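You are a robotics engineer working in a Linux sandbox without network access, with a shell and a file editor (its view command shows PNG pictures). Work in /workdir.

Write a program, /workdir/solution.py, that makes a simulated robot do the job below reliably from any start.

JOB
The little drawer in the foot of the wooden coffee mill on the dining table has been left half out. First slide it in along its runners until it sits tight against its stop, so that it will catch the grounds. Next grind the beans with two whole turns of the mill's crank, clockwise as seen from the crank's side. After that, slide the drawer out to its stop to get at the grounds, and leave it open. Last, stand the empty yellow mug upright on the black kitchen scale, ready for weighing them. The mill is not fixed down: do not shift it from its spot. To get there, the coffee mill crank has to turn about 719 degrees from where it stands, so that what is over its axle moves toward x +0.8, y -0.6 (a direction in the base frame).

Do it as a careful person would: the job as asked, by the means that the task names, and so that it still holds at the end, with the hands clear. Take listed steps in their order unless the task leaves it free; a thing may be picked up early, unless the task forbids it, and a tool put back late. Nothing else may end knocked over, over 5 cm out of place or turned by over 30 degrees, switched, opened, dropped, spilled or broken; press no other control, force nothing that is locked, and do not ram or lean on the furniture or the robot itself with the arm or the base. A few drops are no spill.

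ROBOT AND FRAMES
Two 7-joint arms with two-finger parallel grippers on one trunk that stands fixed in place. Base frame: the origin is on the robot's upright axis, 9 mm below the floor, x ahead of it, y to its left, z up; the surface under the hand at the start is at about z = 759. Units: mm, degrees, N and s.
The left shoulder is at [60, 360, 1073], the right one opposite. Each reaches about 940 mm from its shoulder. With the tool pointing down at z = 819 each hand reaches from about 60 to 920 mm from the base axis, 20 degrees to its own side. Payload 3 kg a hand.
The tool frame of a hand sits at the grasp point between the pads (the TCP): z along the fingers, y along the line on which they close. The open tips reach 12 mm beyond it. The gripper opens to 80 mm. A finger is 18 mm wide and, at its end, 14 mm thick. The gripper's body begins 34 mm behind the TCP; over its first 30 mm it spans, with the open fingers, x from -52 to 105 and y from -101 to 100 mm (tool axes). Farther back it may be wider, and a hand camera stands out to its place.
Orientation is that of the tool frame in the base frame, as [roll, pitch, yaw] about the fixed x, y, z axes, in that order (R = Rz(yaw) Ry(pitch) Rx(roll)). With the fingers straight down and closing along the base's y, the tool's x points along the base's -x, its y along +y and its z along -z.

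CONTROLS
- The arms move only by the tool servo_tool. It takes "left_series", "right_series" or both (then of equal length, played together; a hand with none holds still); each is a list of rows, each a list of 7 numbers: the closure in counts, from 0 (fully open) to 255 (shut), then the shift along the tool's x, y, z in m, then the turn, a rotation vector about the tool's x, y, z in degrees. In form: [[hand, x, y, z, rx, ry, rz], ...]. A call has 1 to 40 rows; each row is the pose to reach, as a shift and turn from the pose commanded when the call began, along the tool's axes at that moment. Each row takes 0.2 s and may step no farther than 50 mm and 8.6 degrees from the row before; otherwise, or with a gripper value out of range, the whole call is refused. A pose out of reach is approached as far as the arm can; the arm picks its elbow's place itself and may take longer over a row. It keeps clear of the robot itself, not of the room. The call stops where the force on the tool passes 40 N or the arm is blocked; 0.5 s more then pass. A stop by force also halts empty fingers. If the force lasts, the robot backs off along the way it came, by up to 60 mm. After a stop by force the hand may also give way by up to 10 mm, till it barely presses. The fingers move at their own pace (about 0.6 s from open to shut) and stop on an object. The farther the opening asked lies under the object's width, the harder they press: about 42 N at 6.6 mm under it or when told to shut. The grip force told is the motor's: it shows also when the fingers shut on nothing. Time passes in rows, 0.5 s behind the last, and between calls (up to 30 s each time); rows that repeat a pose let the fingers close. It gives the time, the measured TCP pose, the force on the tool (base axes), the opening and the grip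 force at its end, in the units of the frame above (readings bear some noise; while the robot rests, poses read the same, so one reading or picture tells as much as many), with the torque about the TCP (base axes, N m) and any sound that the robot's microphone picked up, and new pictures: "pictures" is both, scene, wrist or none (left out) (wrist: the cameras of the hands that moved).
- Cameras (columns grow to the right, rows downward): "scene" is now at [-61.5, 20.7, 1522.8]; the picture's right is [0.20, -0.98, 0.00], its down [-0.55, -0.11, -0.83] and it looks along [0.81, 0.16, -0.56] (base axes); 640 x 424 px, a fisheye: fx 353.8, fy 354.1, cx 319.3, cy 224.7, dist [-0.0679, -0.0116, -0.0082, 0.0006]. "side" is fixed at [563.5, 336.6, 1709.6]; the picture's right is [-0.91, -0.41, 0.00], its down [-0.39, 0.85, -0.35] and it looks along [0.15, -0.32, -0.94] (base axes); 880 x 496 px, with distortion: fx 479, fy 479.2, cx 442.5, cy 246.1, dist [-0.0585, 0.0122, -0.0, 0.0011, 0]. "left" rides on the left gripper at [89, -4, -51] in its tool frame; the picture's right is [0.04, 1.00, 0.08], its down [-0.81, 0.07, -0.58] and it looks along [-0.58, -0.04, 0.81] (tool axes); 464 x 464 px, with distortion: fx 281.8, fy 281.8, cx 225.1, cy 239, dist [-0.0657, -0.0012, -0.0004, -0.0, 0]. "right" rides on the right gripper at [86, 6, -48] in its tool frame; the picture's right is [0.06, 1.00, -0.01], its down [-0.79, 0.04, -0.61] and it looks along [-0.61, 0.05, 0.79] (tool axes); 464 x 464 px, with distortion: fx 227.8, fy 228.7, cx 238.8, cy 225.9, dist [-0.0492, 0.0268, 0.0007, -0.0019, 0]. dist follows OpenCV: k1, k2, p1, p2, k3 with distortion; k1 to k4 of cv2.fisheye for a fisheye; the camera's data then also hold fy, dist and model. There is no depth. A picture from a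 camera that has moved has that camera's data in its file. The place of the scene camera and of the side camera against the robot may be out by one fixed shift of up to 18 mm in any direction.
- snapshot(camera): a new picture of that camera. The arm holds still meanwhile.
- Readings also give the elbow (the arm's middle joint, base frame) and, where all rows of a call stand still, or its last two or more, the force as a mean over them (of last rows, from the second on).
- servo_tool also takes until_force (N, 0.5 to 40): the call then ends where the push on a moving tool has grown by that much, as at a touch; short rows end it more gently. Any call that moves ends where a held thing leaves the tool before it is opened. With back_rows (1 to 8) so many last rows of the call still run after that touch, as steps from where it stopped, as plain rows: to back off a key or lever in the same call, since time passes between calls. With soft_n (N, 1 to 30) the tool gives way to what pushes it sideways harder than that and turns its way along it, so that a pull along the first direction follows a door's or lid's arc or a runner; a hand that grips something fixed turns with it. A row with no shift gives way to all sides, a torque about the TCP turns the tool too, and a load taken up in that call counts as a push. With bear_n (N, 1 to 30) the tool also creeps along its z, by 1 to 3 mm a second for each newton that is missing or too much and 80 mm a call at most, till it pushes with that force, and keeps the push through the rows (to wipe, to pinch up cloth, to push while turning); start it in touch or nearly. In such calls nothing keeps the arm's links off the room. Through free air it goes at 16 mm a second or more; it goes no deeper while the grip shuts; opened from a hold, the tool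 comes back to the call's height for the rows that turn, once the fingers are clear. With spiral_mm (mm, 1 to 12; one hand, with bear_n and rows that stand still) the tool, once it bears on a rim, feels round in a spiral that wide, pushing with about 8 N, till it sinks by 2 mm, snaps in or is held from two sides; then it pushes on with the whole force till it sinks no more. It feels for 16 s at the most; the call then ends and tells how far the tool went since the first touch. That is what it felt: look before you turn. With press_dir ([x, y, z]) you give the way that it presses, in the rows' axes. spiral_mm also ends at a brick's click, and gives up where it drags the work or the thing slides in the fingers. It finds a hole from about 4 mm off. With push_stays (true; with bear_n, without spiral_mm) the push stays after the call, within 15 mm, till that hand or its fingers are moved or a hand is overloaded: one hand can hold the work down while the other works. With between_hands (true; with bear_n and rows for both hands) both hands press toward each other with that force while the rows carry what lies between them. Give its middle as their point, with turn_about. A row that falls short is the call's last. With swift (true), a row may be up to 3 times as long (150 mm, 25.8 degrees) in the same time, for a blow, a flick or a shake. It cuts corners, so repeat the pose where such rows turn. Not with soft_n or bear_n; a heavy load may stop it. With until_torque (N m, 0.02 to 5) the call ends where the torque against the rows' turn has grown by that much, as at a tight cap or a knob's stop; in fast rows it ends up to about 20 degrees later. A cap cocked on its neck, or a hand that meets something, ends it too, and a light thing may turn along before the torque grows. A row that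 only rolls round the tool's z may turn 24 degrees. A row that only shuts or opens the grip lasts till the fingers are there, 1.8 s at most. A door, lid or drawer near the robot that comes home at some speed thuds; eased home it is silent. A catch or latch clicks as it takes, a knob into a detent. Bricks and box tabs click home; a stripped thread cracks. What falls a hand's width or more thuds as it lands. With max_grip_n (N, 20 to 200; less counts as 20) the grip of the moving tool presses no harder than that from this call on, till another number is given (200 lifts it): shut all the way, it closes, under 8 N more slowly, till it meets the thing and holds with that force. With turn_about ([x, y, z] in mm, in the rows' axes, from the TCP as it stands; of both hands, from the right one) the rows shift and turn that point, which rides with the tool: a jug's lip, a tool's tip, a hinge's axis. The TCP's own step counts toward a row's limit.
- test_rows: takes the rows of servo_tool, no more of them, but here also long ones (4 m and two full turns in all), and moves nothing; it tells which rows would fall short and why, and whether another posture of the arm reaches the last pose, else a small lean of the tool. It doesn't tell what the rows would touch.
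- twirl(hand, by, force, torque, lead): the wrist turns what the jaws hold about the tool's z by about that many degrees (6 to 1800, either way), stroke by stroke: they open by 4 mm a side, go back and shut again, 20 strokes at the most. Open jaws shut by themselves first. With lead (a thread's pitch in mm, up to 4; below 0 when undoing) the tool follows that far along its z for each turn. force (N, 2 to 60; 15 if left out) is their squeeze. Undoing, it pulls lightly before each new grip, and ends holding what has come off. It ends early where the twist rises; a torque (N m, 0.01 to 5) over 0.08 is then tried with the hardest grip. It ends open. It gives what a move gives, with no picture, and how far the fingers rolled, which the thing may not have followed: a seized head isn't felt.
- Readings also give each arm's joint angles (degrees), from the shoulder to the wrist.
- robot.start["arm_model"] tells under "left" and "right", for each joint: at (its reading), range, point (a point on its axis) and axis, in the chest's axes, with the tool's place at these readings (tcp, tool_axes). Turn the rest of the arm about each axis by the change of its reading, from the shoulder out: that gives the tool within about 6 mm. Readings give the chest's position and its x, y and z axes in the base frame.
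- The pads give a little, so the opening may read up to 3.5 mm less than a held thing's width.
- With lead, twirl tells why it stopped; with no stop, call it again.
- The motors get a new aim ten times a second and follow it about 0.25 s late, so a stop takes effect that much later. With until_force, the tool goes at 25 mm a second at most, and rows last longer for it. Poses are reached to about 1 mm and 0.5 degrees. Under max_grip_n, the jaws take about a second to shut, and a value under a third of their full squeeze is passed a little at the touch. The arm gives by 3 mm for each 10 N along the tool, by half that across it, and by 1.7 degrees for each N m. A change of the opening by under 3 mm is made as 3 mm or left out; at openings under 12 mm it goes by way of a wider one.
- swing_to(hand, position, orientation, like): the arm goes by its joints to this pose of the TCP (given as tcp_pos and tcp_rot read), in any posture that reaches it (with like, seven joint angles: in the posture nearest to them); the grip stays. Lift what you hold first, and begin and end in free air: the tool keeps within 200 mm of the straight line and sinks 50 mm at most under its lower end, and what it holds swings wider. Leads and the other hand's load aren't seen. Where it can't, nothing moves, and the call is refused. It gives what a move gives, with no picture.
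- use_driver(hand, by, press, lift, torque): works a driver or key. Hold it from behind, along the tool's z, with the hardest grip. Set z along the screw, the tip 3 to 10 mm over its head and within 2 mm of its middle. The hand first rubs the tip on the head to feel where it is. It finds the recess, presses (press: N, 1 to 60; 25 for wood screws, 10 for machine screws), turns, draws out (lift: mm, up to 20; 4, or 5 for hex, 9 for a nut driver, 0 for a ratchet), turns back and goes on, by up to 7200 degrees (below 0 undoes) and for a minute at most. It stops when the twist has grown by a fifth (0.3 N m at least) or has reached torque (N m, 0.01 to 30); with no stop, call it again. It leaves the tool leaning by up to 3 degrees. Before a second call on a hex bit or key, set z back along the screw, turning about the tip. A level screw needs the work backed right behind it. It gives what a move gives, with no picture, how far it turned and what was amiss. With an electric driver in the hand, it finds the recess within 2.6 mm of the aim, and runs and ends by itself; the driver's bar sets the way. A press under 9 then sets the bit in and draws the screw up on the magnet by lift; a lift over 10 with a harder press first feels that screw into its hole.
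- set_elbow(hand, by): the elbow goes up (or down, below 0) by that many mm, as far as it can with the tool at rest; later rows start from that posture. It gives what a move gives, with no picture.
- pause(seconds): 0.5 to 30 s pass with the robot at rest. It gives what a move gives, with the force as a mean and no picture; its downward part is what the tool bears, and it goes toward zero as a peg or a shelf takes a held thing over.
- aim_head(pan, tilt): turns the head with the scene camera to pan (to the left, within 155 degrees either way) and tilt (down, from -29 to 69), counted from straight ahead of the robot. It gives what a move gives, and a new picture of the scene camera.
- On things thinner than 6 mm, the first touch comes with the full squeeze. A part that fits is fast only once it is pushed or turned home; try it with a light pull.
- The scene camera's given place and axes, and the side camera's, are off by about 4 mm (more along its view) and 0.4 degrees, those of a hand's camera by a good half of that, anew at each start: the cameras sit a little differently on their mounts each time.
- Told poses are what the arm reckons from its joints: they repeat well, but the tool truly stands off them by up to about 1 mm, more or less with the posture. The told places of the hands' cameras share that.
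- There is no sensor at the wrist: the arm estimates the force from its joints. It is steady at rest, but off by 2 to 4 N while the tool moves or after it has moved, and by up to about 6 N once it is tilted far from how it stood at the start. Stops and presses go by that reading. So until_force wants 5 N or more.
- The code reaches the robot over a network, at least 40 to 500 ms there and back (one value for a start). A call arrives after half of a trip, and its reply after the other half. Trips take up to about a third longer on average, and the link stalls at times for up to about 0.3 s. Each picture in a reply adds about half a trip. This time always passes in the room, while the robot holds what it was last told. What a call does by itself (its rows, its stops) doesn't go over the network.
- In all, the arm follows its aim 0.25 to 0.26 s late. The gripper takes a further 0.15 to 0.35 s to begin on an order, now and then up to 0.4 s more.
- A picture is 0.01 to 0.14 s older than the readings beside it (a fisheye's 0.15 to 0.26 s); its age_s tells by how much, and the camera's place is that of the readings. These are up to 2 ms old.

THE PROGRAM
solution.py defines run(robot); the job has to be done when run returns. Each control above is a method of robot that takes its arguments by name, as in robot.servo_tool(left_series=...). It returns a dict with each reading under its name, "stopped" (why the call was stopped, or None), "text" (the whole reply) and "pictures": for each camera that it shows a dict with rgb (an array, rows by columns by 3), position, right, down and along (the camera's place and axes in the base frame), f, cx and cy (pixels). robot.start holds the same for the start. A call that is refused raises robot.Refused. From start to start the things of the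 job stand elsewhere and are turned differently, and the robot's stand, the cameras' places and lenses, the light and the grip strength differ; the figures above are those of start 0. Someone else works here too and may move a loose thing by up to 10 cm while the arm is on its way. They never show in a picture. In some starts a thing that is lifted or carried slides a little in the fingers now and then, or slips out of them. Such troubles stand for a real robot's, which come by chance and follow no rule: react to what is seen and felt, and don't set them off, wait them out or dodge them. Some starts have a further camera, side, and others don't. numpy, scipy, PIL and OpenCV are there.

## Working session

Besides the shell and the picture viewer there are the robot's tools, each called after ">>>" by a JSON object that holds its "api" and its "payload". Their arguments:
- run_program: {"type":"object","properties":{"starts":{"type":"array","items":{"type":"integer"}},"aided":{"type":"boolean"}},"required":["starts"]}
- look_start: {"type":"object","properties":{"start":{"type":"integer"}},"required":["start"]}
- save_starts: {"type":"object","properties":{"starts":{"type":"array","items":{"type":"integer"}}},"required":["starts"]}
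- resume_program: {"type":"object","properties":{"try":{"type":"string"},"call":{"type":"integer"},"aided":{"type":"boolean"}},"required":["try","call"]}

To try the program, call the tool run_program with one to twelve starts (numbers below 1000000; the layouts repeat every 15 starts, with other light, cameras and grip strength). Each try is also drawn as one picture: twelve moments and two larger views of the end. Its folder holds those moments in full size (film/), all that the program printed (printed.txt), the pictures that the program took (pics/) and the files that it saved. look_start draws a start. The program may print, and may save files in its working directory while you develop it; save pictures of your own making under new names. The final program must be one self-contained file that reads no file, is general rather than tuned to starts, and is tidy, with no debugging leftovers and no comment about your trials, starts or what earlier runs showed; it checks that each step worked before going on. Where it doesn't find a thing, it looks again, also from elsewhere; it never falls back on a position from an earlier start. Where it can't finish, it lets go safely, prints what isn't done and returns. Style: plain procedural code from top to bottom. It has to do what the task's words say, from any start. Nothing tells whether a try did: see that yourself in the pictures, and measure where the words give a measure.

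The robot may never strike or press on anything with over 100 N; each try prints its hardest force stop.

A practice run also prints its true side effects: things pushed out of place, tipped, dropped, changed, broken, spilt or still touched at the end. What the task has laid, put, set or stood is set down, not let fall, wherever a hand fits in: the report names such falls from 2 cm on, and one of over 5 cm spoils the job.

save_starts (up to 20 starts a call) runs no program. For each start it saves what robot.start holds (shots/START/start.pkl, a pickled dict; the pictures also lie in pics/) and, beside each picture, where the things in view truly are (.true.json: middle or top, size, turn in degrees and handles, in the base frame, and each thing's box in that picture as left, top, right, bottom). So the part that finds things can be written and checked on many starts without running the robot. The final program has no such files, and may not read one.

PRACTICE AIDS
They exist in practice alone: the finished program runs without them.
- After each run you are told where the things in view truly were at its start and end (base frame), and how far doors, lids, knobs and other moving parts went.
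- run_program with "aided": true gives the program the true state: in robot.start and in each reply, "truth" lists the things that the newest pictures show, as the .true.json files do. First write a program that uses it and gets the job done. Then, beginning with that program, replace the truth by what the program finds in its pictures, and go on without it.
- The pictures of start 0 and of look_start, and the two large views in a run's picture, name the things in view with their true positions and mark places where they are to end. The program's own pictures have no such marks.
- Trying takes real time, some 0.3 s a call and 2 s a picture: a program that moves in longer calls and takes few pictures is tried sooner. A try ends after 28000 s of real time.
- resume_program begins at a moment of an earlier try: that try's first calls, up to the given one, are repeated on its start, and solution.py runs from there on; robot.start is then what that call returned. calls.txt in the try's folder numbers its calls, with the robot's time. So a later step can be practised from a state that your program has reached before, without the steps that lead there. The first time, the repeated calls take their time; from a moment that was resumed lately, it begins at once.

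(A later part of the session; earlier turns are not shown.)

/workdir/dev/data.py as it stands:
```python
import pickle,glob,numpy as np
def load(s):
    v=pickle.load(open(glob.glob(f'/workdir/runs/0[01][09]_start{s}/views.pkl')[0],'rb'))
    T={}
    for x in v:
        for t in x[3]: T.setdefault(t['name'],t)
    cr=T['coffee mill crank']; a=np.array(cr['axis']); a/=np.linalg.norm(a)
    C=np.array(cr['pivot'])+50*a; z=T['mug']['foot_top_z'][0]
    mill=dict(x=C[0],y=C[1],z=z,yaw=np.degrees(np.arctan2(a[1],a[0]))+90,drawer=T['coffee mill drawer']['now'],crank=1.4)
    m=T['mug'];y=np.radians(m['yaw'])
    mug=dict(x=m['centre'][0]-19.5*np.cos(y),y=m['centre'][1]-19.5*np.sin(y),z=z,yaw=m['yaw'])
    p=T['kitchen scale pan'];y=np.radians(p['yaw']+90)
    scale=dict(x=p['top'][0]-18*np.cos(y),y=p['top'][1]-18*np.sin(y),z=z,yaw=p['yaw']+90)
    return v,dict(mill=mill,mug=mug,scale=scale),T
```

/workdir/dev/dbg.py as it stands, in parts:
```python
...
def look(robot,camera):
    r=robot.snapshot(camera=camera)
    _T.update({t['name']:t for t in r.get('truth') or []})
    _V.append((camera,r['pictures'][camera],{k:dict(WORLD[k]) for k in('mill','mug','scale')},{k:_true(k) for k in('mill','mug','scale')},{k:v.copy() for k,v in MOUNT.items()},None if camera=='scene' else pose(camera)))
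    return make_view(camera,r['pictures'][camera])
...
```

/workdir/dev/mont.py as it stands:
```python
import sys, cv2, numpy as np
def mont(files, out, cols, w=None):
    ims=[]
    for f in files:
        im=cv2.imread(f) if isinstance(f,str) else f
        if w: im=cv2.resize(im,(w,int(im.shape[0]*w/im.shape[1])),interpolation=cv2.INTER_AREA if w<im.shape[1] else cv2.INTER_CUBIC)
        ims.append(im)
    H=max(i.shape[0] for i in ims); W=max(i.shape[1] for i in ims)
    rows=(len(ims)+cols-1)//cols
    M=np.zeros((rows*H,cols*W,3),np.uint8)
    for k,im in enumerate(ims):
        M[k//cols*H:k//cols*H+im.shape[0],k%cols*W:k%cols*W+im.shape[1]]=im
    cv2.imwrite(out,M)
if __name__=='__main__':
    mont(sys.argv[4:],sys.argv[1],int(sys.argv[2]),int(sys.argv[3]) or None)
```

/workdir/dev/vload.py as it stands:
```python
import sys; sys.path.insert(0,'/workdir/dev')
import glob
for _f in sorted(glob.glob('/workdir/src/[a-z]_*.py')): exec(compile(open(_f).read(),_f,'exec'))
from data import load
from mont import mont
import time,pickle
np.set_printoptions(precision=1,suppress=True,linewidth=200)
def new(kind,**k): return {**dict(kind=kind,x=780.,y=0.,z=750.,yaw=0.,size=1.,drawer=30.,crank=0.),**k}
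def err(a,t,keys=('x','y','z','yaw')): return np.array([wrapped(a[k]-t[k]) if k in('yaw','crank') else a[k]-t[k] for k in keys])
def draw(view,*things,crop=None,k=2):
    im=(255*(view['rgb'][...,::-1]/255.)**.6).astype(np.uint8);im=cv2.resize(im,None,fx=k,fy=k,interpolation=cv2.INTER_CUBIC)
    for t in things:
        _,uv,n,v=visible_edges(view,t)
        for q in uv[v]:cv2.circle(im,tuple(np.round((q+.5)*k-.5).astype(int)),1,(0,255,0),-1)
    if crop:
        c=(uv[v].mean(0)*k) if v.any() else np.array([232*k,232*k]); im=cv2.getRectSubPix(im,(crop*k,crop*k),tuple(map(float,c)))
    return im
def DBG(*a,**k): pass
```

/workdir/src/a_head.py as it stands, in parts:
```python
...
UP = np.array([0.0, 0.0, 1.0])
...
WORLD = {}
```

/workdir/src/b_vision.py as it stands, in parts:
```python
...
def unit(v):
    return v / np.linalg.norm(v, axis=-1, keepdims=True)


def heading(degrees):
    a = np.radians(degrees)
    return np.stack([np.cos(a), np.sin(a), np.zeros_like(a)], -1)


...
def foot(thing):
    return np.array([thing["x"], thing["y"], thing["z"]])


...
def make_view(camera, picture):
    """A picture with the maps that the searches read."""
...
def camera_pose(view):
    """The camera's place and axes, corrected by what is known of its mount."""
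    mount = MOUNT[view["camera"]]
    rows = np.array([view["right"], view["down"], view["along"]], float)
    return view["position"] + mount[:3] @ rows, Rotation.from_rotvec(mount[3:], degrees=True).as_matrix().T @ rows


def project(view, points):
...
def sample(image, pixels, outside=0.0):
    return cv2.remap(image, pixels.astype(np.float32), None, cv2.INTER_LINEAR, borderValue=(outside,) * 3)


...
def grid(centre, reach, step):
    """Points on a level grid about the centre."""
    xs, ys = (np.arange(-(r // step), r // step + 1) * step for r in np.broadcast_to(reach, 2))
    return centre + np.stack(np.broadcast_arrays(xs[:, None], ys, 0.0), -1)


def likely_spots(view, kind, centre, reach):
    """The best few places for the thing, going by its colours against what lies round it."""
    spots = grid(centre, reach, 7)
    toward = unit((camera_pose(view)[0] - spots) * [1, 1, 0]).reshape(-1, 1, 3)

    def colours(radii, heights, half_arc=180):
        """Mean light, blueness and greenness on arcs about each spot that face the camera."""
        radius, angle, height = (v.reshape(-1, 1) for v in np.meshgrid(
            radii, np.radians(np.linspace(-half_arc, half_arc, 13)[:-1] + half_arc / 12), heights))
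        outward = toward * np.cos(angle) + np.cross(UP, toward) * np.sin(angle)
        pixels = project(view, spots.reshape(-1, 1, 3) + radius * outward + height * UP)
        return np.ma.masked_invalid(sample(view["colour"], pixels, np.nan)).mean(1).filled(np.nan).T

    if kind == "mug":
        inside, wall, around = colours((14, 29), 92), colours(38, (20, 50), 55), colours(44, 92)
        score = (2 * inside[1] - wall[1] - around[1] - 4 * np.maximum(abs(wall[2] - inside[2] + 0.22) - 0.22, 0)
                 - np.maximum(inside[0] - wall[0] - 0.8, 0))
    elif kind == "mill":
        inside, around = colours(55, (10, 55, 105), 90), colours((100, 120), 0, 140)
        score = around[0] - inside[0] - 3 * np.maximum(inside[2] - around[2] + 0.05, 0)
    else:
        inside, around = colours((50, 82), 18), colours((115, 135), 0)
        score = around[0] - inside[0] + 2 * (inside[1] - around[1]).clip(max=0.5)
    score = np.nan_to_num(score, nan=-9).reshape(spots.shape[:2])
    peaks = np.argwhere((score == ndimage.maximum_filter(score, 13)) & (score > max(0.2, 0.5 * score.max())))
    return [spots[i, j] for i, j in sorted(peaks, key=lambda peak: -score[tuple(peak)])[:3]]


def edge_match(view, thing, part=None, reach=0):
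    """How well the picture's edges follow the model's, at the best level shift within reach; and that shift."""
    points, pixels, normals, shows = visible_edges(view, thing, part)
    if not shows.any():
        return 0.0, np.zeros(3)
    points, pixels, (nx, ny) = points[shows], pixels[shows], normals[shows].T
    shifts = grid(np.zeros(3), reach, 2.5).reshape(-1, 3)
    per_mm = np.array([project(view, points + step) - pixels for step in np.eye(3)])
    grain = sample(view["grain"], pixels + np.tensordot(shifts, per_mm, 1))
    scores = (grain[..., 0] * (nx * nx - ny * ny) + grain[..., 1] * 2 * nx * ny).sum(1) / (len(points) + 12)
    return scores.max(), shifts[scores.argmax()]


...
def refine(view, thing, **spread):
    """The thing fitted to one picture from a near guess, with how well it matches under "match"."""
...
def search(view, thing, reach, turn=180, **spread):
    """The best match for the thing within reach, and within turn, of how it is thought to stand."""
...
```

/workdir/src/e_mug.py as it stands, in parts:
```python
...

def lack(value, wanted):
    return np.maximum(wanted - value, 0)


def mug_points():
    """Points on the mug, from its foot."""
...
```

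```bash
cd /workdir; cat runs/012_start9/log.txt runs/012_start9/calls.txt; for s in 1 7; do grep -v 'stroke\|read crank' runs/012_start$s/log.txt | cut -c1-260; done; python3 - <<'E'
import pickle
V=pickle.load(open('runs/012_start9/views.pkl','rb'))
for v in V: print(v[0],v[2]['mill'],v[5] and v[5][0])
for s in (1,7): print([(i,v[0]) for i,v in enumerate(pickle.load(open(f'runs/012_start{s}/views.pkl','rb')))])
E
```

```text
18s !! left None ['left hand out of reach, approached as far as the arm can: row 18 (row 18: joint 7 at its end (1 is at the shoulder); short by 24.0 mm and 7.0 degrees)']
19s !! left None ['left hand out of reach, approached as far as the arm can: row 1 (row 1: joint 7 at its end (1 is at the shoulder); short by 25.0 mm and 7.0 degrees)']
1 2.8 s servo_tool
2 3.6 s servo_tool
3 5.6 s servo_tool
4 6.8 s aim_head
5 6.9 s snapshot
6 18.2 s servo_tool
7 18.9 s servo_tool
43s measure [0.56 0.53 0.62 0.59 0.55 0.56] x=832.7(-0.8) y=53.8(+0.8) z=740.9(-0.1) yaw=139.2(-0.3) drawer=30.5(+0.5) crank=1.9(+0.5) size=0.999
51s mug 3 0.67 x=630.0(+0.9) y=-7.5(-0.1) z=740.9(-0.1) yaw=336.0(-1.0) size=1.000 tilt=0
51s plan right 23 az 32 tilt 0 [-20.  32.  74.] [ 693. -212.  741.] x=630.0(+0.9) y=-7.5(-0.1) z=740.9(-0.1) yaw=336.0(-1.0) size=1.000 tilt=0
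59s hover 0.61 x=628.5(-0.6) y=-7.9(-0.5) z=740.9(-0.1) yaw=336.0(-1.0) size=1.000 tilt=0
63s at 0
65s pinched 5.2 40.7 [1. 0. 2.] 0 x=628.5(+1.2) y=-7.9(-1.1) z=740.9(+0.9) yaw=336.0(+1.0) size=1.000 tilt=1
67s lifted None 63 5.2 [-0.  2. -3.] 0 x=628.5(+2.2) y=-7.9(-2.1) z=758.9(+3.9) yaw=336.0(+1.0) size=1.000 tilt=2
72s carried None 5.2 0 x=693.1(+1.8) y=-211.9(-1.1) z=758.9(+3.9) yaw=336.0(+1.0) size=1.000 tilt=1
76s down stopped in row 16  [0.4 0.7 0.8]
83s mug 41 0.65 x=690.7(+0.4) y=-209.5(+0.3) z=740.9(-0.1) yaw=336.0(+1.0) size=1.000 tilt=0
98s hold right [-8.  1. 25.] tcp [-37.8  44.2 140.8]
98s levelled x=832.7(-0.8) y=53.9(+0.9) z=740.9(-0.1) yaw=139.2(-0.3) drawer=30.5(+0.5) crank=1.9(+0.5) size=0.998
105s read drawer 0.58 0.46 x=832.7(-0.8) y=53.5(+0.5) z=740.9(-0.1) yaw=139.3(-0.2) drawer=30.2(+0.2) crank=1.9(+0.3) size=0.998
118s pushed stopped in row 11  [ 1. -2. -3.] tcp [86.1 -0.8 39.6]
124s read drawer 0.55 0.32 x=832.5(-1.0) y=53.8(+0.8) z=740.9(-0.1) yaw=139.0(-0.4) drawer=-0.3(-0.3) crank=1.9(-0.3) size=0.998
144s hold left [-6.  3. 24.] tcp [ 45.6 -38.5 140. ]
280s hold right [-8.  1. 24.] tcp [-37.   46.1 140.6]
283s read drawer 0.55 0.33 x=832.9(-0.6) y=54.7(+1.7) z=740.9(-0.1) yaw=139.1(-0.3) drawer=-0.3(-0.3) crank=724.3(-0.1) size=0.998
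295s gripped 12.8 [-0. -2. -4.] tcp [76.4 -1.1 38.4]
301s pulled stopped in row 11  12.8 [-1. -2. -3.] tcp [141.2  -1.4  38.4]
308s read drawer 0.59 0.51 x=832.8(-0.7) y=54.2(+1.2) z=740.9(-0.1) yaw=139.2(-0.3) drawer=65.8(+0.9) crank=724.3(-0.2) size=0.998
325s mug 0.65 [[ -80. -578.  -18.]] x=690.8(+0.5) y=-209.6(+0.2) z=740.9(-0.1) yaw=336.0(+1.0) size=1.000 tilt=0
332s scale 0.77 x=753.3(-2.2) y=359.9(+0.9) z=740.9(-0.1) yaw=23.2(+0.2) size=1.000
332s plan left 32 az -27 tilt 16 [17. 33. 78.] [770. 367. 759.] x=690.8(+0.5) y=-209.6(+0.2) z=740.9(-0.1) yaw=336.0(+1.0) size=1.000 tilt=0
340s hover 0.55 x=690.6(+0.2) y=-210.3(-0.6) z=740.9(-0.1) yaw=6.0(+31.0) size=1.000 tilt=0
344s at 0
346s pinched 5.2 41.0 [0. 0. 1.] 0 x=690.6(-0.6) y=-210.3(-1.2) z=740.9(+0.9) yaw=6.0(+30.0) size=1.000 tilt=1
350s lifted None 20 5.2 [ 0. -0. -6.] 0 x=690.6(-0.6) y=-210.3(-1.2) z=776.9(+4.9) yaw=6.0(+30.0) size=1.000 tilt=3
360s carried None 5.2 0 x=772.3(-1.0) y=367.3(-1.9) z=776.9(+2.9) yaw=6.0(+31.0) size=1.000 tilt=3
365s down stopped in row 16  [2.5 0.3 2. ]
371s mug 0.69 [[6. 1. 0.]] x=775.8(+0.6) y=367.9(-1.0) z=758.9(-0.1) yaw=336.0(+0.0) size=1.000 tilt=0
42s measure [0.53 0.49 0.6  0.53 0.47 0.47] x=804.2(+0.7) y=27.3(+1.3) z=755.0(+1.0) yaw=139.4(-0.1) drawer=30.2(+0.2) crank=3.1(+1.7) size=0.995
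50s mug 5 0.64 x=831.5(-0.0) y=-119.5(-0.2) z=755.0(+1.0) yaw=180.0(+1.0) size=1.000 tilt=0
50s plan right 33 az -28 tilt 0 [-17. -33.  74.] [ 664. -253.  755.] x=831.5(-0.0) y=-119.5(-0.2) z=755.0(+1.0) yaw=180.0(+1.0) size=1.000 tilt=0
60s hover 0.57 x=830.6(+5.4) y=-119.3(+104.7) z=755.0(+1.0) yaw=180.0(+55.0) size=1.000 tilt=0
64s at 0
65s pinched 4.4 30.3 [-1.  1.  3.] 0 x=830.6(+5.4) y=-119.3(+104.7) z=755.0(+1.0) yaw=180.0(+55.0) size=1.000 tilt=0
67s lifted None 25 4.4 [-1. -0. -3.] 0 x=830.6(+5.4) y=-119.3(+104.7) z=773.0(+19.0) yaw=180.0(+55.0) size=1.000 tilt=0
71s carried None 4.4 0 x=663.9(+0.4) y=-252.3(+2.0) z=773.0(+4.0) yaw=180.0(+1.0) size=1.000 tilt=2
75s down stopped in row 15  [ 0.1 -0.5  1.6]
81s mug 53 0.66 x=663.8(+0.3) y=-254.5(+0.9) z=755.0(+1.0) yaw=180.0(+1.0) size=1.000 tilt=0
95s hold right [-10.  -3.  26.] tcp [-37.3  42.4 141.2]
95s levelled x=803.7(+0.2) y=27.1(+1.1) z=754.8(+0.8) yaw=139.6(+0.1) drawer=30.2(+0.2) crank=3.1(+1.7) size=0.994
102s read drawer 0.55 0.45 x=803.9(+0.4) y=27.9(+1.9) z=754.8(+0.8) yaw=139.5(+0.1) drawer=30.3(+0.3) crank=3.1(+1.5) size=0.994
114s pushed stopped in row 12  [0. 1. 3.] tcp [86.1 -2.3 40.7]
120s read drawer 0.54 0.33 x=804.0(+0.5) y=28.7(+2.7) z=754.8(+0.8) yaw=139.4(-0.1) drawer=-0.4(-0.4) crank=3.1(+1.0) size=0.994
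138s hold left [-4.  2. 25.] tcp [ 45.  -40.7 140.9]
262s hold right [-8. -3. 24.] tcp [-38.5  43.8 141.1]
266s read drawer 0.56 0.36 x=803.6(+0.1) y=28.5(+2.5) z=754.8(+0.8) yaw=139.1(-0.4) drawer=-0.1(-0.1) crank=726.6(-0.0) size=0.994
276s gripped 12.8 [-1. -2.  2.] tcp [76.3 -1.7 39.4]
282s pulled stopped in row 11  12.8 [-0. -3.  1.] tcp [141.4  -2.1  39.5]
288s read drawer 0.58 0.46 x=804.3(+0.8) y=28.8(+2.8) z=754.8(+0.8) yaw=139.2(-0.2) drawer=64.8(-0.2) crank=726.6(-0.1) size=0.994
303s mug 0.65 [[ -89. -584.  -18.]] x=663.7(+0.2) y=-255.0(+0.3) z=754.8(+0.8) yaw=180.0(+1.0) size=1.000 tilt=0
310s scale 0.74 x=733.6(-0.7) y=336.0(+0.6) z=754.8(+0.8) yaw=-10.9(+0.1) size=1.000
310s plan left 39 az -46 tilt 24 [27. 26. 80.] [751. 333. 773.] x=663.7(+0.2) y=-255.0(+0.3) z=754.8(+0.8) yaw=180.0(+1.0) size=1.000 tilt=0
316s hover 0.52 x=663.6(+0.1) y=-254.4(+0.9) z=754.8(+0.8) yaw=180.0(+1.0) size=1.000 tilt=0
320s at 0
322s pinched 6.0 30.4 [2. 0. 2.] 0 x=663.6(-2.8) y=-254.4(-0.1) z=754.8(+0.8) yaw=180.0(-2.0) size=1.000 tilt=0
324s lifted None 23 6.0 [ 1. -1. -2.] 0 x=663.6(-2.8) y=-254.4(-0.1) z=790.8(+5.8) yaw=180.0(-2.0) size=1.000 tilt=2
334s carried None 6.0 0 x=753.7(-2.8) y=333.0(-0.3) z=790.8(+4.8) yaw=180.0(-1.0) size=1.000 tilt=2
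339s down stopped in row 16  [3.1 0.4 1. ]
345s mug 0.76 [[5. 1. 0.]] x=756.6(-0.9) y=334.0(-0.3) z=772.8(+0.8) yaw=180.0(-1.0) size=1.000 tilt=0
scene {'kind': 'mill', 'x': 0.0, 'y': 0.0, 'z': 750.0, 'yaw': 0.0, 'size': 1.0, 'drawer': 32.5, 'crank': 0.0} None
[(0, 'scene'), (1, 'left'), (2, 'left'), (3, 'left'), (4, 'right'), (5, 'right'), (6, 'right'), (7, 'right'), (8, 'right'), (9, 'right'), (10, 'right'), (11, 'right'), (12, 'right'), (13, 'scene'), (14, 'right'), (15, 'left'), (16, 'left'), (17, 'right'), (18, 'right'), (19, 'right'), (20, 'right'), (21, 'right'), (22, 'right'), (23, 'left'), (24, 'left'), (25, 'right'), (26, 'left'), (27, 'left'), (28, 'left'), (29, 'left'), (30, 'left'), (31, 'left'), (32, 'scene'), (33, 'left')]
[(0, 'scene'), (1, 'left'), (2, 'left'), (3, 'left'), (4, 'right'), (5, 'right'), (6, 'right'), (7, 'right'), (8, 'right'), (9, 'right'), (10, 'right'), (11, 'right'), (12, 'right'), (13, 'scene'), (14, 'right'), (15, 'left'), (16, 'left'), (17, 'right'), (18, 'right'), (19, 'right'), (20, 'right'), (21, 'right'), (22, 'right'), (23, 'left'), (24, 'left'), (25, 'right'), (26, 'left'), (27, 'left'), (28, 'left'), (29, 'left'), (30, 'left'), (31, 'left'), (32, 'scene'), (33, 'left')]
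```

```bash
cd /workdir; sed -i "s/_T.update({t\['name'\]:t for t in r.get('truth') or \[\]})/_T.update({t['name']:t for t in r.get('truth') or [] if t['name']!='mug' or t['centre'][0]<1010})/" dev/dbg.py
cat > dev/t7.py <<'E'
from vload import *
V=pickle.load(open('runs/012_start9/views.pkl','rb'));WORLD.update(V[0][2]);v=make_view('scene',V[0][1]);t=V[0][3]['mill']
print(t,likely_spots(v,'mill',np.array([750,0,750.]),(350,650)))
r=search(v,dict(WORLD['mill'],x=750.),(350,650));print(r);r2=refine(v,new('mill',**{**t,'z':750.,'x':t['x']-11,'y':t['y']-10}));print(r2)
mont([draw(v,r,crop=90,k=5),draw(v,r2,crop=90,k=5)],'dev/m1.png',2)
E
python3 dev/t7.py
```

```text
{'x': np.float64(827.3331876784723), 'y': np.float64(-92.13091599917364), 'z': np.float64(740.0), 'yaw': np.float64(128.12518197129577), 'crank': 1.4, 'drawer': 27.1, 'size': 1} [array([785., -91., 750.])]
{'kind': 'mill', 'x': np.float64(790.9254197345731), 'y': np.float64(-91.55167503148094), 'z': 750.0, 'yaw': np.float64(-49.43302150138962), 'size': 1.0, 'drawer': 32.5, 'crank': 0.0, 'match': np.float64(0.35652011708914166)}
{'kind': 'mill', 'x': np.float64(798.0918224907965), 'y': np.float64(-94.69552743698596), 'z': 750.0, 'yaw': np.float64(127.86599116060661), 'size': 1, 'drawer': 27.1, 'crank': 1.4, 'match': np.float64(0.3637653078222843)}
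```

View /workdir/dev/m1.png

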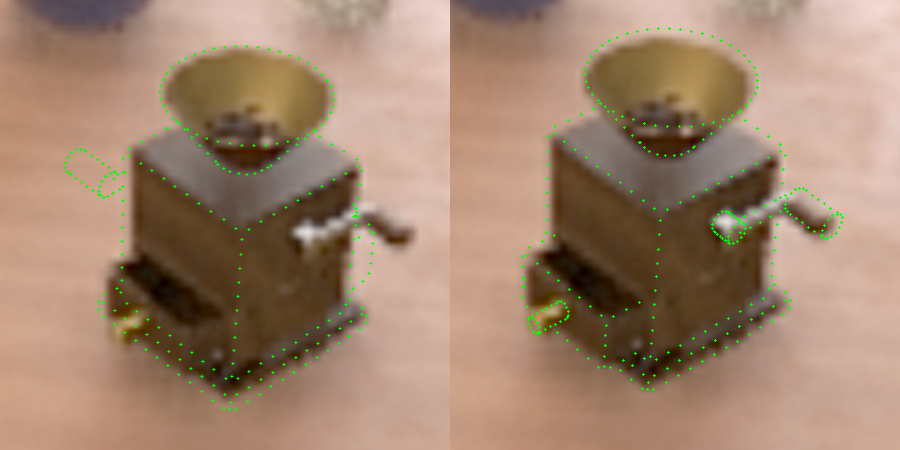

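```bash
cd /workdir; cat > dev/t1.py <<'E'
from vload import *
o=[]
for s in(1,7):
    V=pickle.load(open(f'runs/012_start{s}/views.pkl','rb'))
    for i in(8,11,27,31):o.append(cv2.resize(V[i][1]['rgb'][...,::-1],(300,300),interpolation=cv2.INTER_AREA))
    o.append(V[32][1]['rgb'][40:340,80:380,::-1])
mont(o,'dev/m1.png',5)
E
python3 dev/t1.py
```

```text
(no output)
```

View /workdir/dev/m1.png

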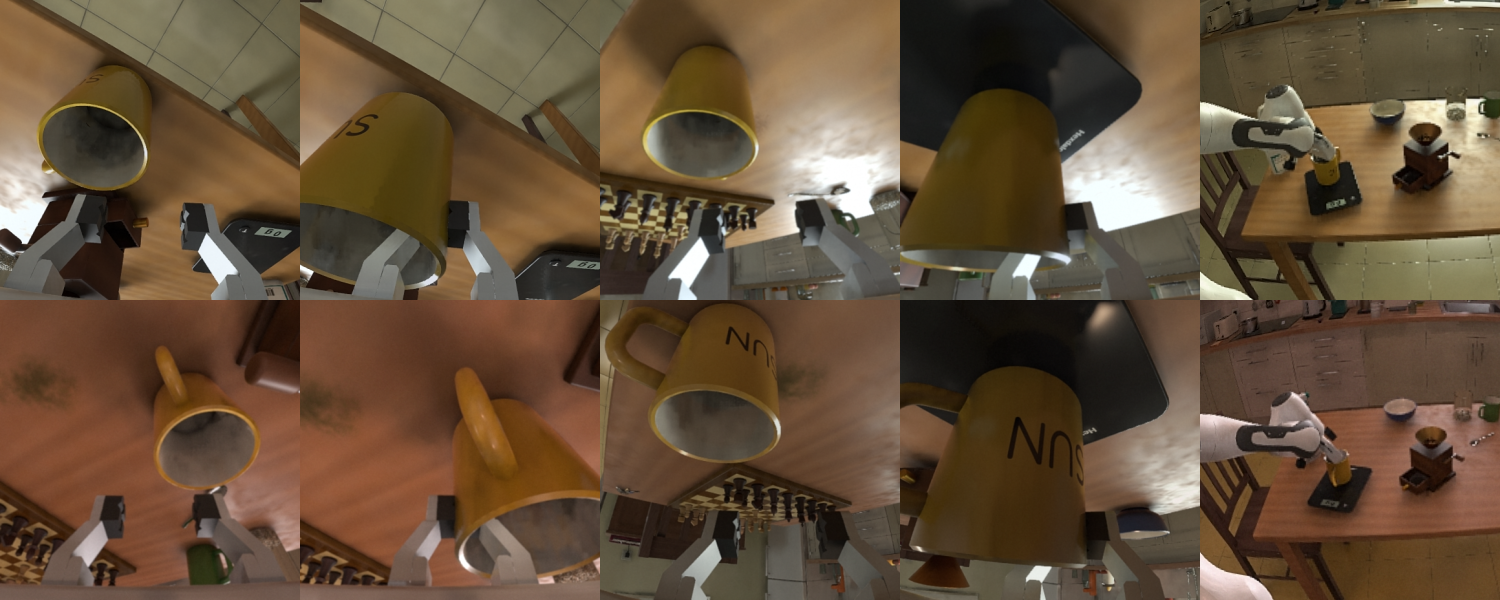

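View /workdir/runs/012_start7/film.png

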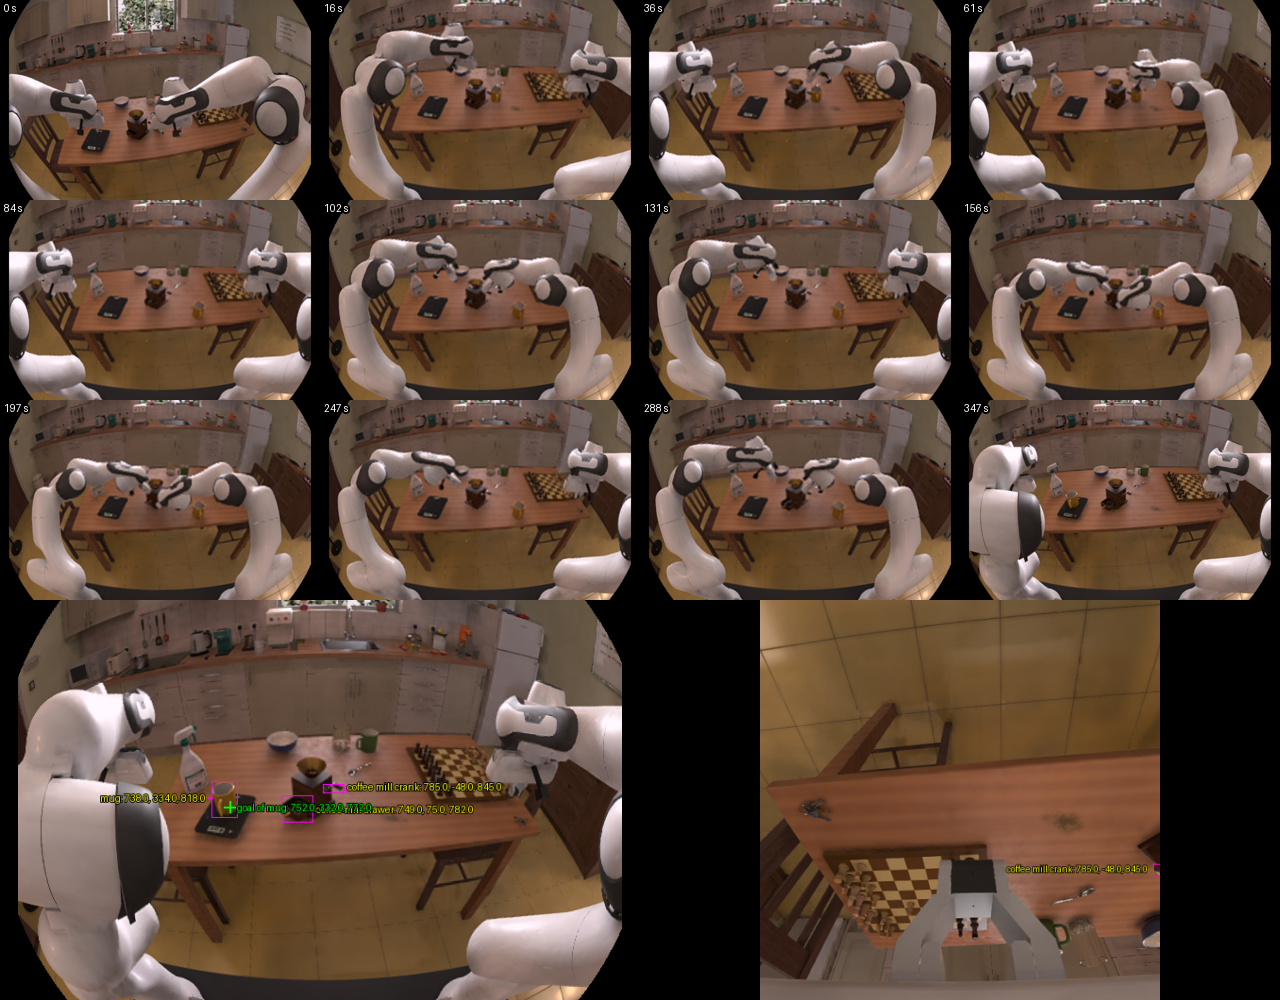

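```bash
cd /workdir; python3 - <<'E'
s=open('src/b_vision.py').read()
a=s.index('def likely_spots(');b=s.index('def edge_match(')
s=s[:a]+'''def colour_match(view, kind, spots):
    """How much the picture's colours at and round each spot speak for this kind of thing standing there."""
    spots = spots.reshape(-1, 1, 3)
    toward = unit((camera_pose(view)[0] - spots) * [1, 1, 0])

    def colours(radii, heights, half_arc=180):
        """Mean light, blueness and greenness on arcs about each spot that face the camera."""
        radius, angle, height = (v.reshape(-1, 1) for v in np.meshgrid(
            radii, np.radians(np.arange(-11, 12, 2) * half_arc / 12), heights))
        outward = toward * np.cos(angle) + np.cross(UP, toward) * np.sin(angle)
        pixels = project(view, spots + radius * outward + height * UP)
        return np.ma.masked_invalid(sample(view["colour"], pixels, np.nan)).mean(1).filled(np.nan).T

    if kind == "mug":  # grey inside a yellow wall
        inside, wall, around = colours((14, 29), 92), colours(38, (20, 50), 55), colours(44, 92)
        score = (2 * inside[1] - wall[1] - around[1] - 4 * lack(0.22, abs(wall[2] - inside[2] + 0.22))
                 - lack(wall[0], inside[0] - 0.8))
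    elif kind == "mill":  # darker and redder than the table
        inside, around = colours(55, (10, 55, 105), 90), colours((100, 120), 0, 140)
        score = around[0] - inside[0] - 3 * lack(around[2] - inside[2], 0.05)
    else:  # darker and greyer than the table
        inside, around = colours((50, 82), 18), colours((115, 135), 0)
        score = around[0] - inside[0] + 2 * np.minimum(inside[1] - around[1], 0.5)
    return np.nan_to_num(score, nan=-9)


def likely_spots(view, kind, centre, reach):
    """The best few places for the thing, going by colour."""
    spots = grid(centre, reach, 7)
    score = colour_match(view, kind, spots).reshape(spots.shape[:2])
    peaks = (score == ndimage.maximum_filter(score, 13)) & (score > max(0.2, 0.5 * score.max()))
    return spots[peaks][np.argsort(-score[peaks])[:3]]


'''+s[b:]
s=s.replace('''def heading(''','''def lack(value, wanted):
    return np.maximum(wanted - value, 0)


def heading(''')
open('src/b_vision.py','w').write(s)
s=open('src/e_mug.py').read()
s=s.replace('''def lack(value, wanted):
    return np.maximum(wanted - value, 0)


''','')
open('src/e_mug.py','w').write(s)
E
cat > dev/t8.py <<'E'
from vload import *
np.set_printoptions(precision=2)
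for s in range(15,30):
    v,t,T=load(s);WORLD.update({k:new(k,**t[k]) for k in t})
    G=[x for w in v for x in w[3] if x['name']=='mug' and x['centre'][0]>1010]
    hv=make_view('scene',v[0][1]);seen=search(hv,WORLD['mill'],50,20,z=10)
    c=foot(WORLD['mill'])-foot(seen);hv['position']=hv['position']+c
    line=f"{s} {np.round(c)} {seen['match']:.2f}"
    for p in likely_spots(hv,'mug',np.array([800,0,t['mug']['z']]),(450,650)):
        r=search(hv,dict(WORLD['mug'],x=p[0],y=p[1]),8);line+=f" |{np.hypot(*err(r,t['mug'],'xy')):.0f} m{r['match']:.2f} c{colour_match(hv,'mug',foot(r))[0]:.2f}"
    for i in(4,5):
        w=make_view('right',v[i][1]);r=refine(w,WORLD['mug'],size=.02);line+=f" || m{r['match']:.2f} c{colour_match(w,'mug',foot(r))[0]:.2f} s{r['size']:.3f}"
    r=search(hv,WORLD['scale'],60);line+=f" scale {np.round(err(r,t['scale'],'xy'))}"
    print(line)
E
python3 dev/t8.py
```

```text
15 [-10.  -8.   4.] 0.36 |4 m0.55 c1.40 |324 m0.19 c1.01 |481 m0.24 c0.95 || m0.62 c1.22 s1.000 || m0.59 c1.19 s0.999 scale [-2. -2.]
16 [ -1. -17.   7.] 0.38 |1 m0.52 c1.22 |227 m0.21 c0.59 |447 m0.28 c0.68 || m0.62 c1.10 s1.000 || m0.63 c1.02 s1.002 scale [-1.  3.]
17 [-17.   4.   6.] 0.41 |5 m0.49 c1.74 || m0.62 c1.90 s0.989 || m0.57 c1.94 s0.995 scale [-4. -0.]
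18 [-5. -2.  5.] 0.35 |5 m0.35 c1.36 |244 m0.21 c1.02 |450 m0.19 c1.00 || m0.61 c1.00 s0.994 || m0.59 c1.09 s0.999 scale [-1.  2.]
19 [  1. -10.  12.] 0.36 |8 m0.37 c1.21 |614 m0.17 c1.03 |342 m0.21 c0.49 || m0.57 c1.10 s1.000 || m0.58 c1.09 s0.993 scale [1. 1.]
20 [-11.   2.  15.] 0.36 |1 m0.45 c1.95 |365 m0.14 c1.30 |554 m0.25 c1.06 || m0.62 c1.43 s1.012 || m0.61 c1.42 s1.009 scale [-2.  0.]
21 [0. 5. 4.] 0.39 |5 m0.41 c1.24 |242 m0.20 c0.63 |484 m0.28 c0.69 || m0.56 c1.21 s1.002 || m0.51 c1.17 s1.003 scale [-1.  4.]
22 [-15. -13.   9.] 0.41 |2 m0.44 c1.12 |114 m0.20 c0.62 || m0.65 c1.27 s0.986 || m0.64 c1.13 s0.998 scale [-3. -2.]
23 [ -5. -12.   7.] 0.37 |3 m0.42 c1.38 |235 m0.19 c0.66 |293 m0.21 c0.70 || m0.61 c1.15 s1.003 || m0.59 c1.12 s1.003 scale [-2. -0.]
24 [-6. 12.  4.] 0.40 |2 m0.45 c1.58 |328 m0.21 c0.30 |570 m0.20 c0.80 || m0.65 c1.39 s0.992 || m0.60 c1.35 s0.999 scale [1. 3.]
25 [ 5. -7. 10.] 0.38 |4 m0.41 c1.62 |297 m0.19 c0.76 || m0.67 c1.55 s0.995 || m0.64 c1.45 s0.991 scale [-1.  1.]
26 [-5. -9.  7.] 0.39 |3 m0.47 c1.35 |309 m0.18 c1.07 |234 m0.18 c0.44 || m0.60 c1.67 s0.971 || m0.62 c1.77 s0.972 scale [-6. -2.]
27 [-13.   7.   5.] 0.38 |6 m0.44 c1.35 |449 m0.25 c0.91 |280 m0.19 c0.48 || m0.62 c1.30 s0.996 || m0.61 c1.22 s1.002 scale [-2.  1.]
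28 [ -6. -15.   7.] 0.36 |1 m0.58 c1.26 |472 m0.22 c0.80 |244 m0.24 c0.51 || m0.64 c1.33 s0.978 || m0.61 c1.37 s0.980 scale [1. 1.]
29 [ 5. -6. -4.] 0.38 |2 m0.43 c1.45 || m0.59 c1.79 s0.997 || m0.49 c1.55 s1.004 scale [-2.  1.]
```

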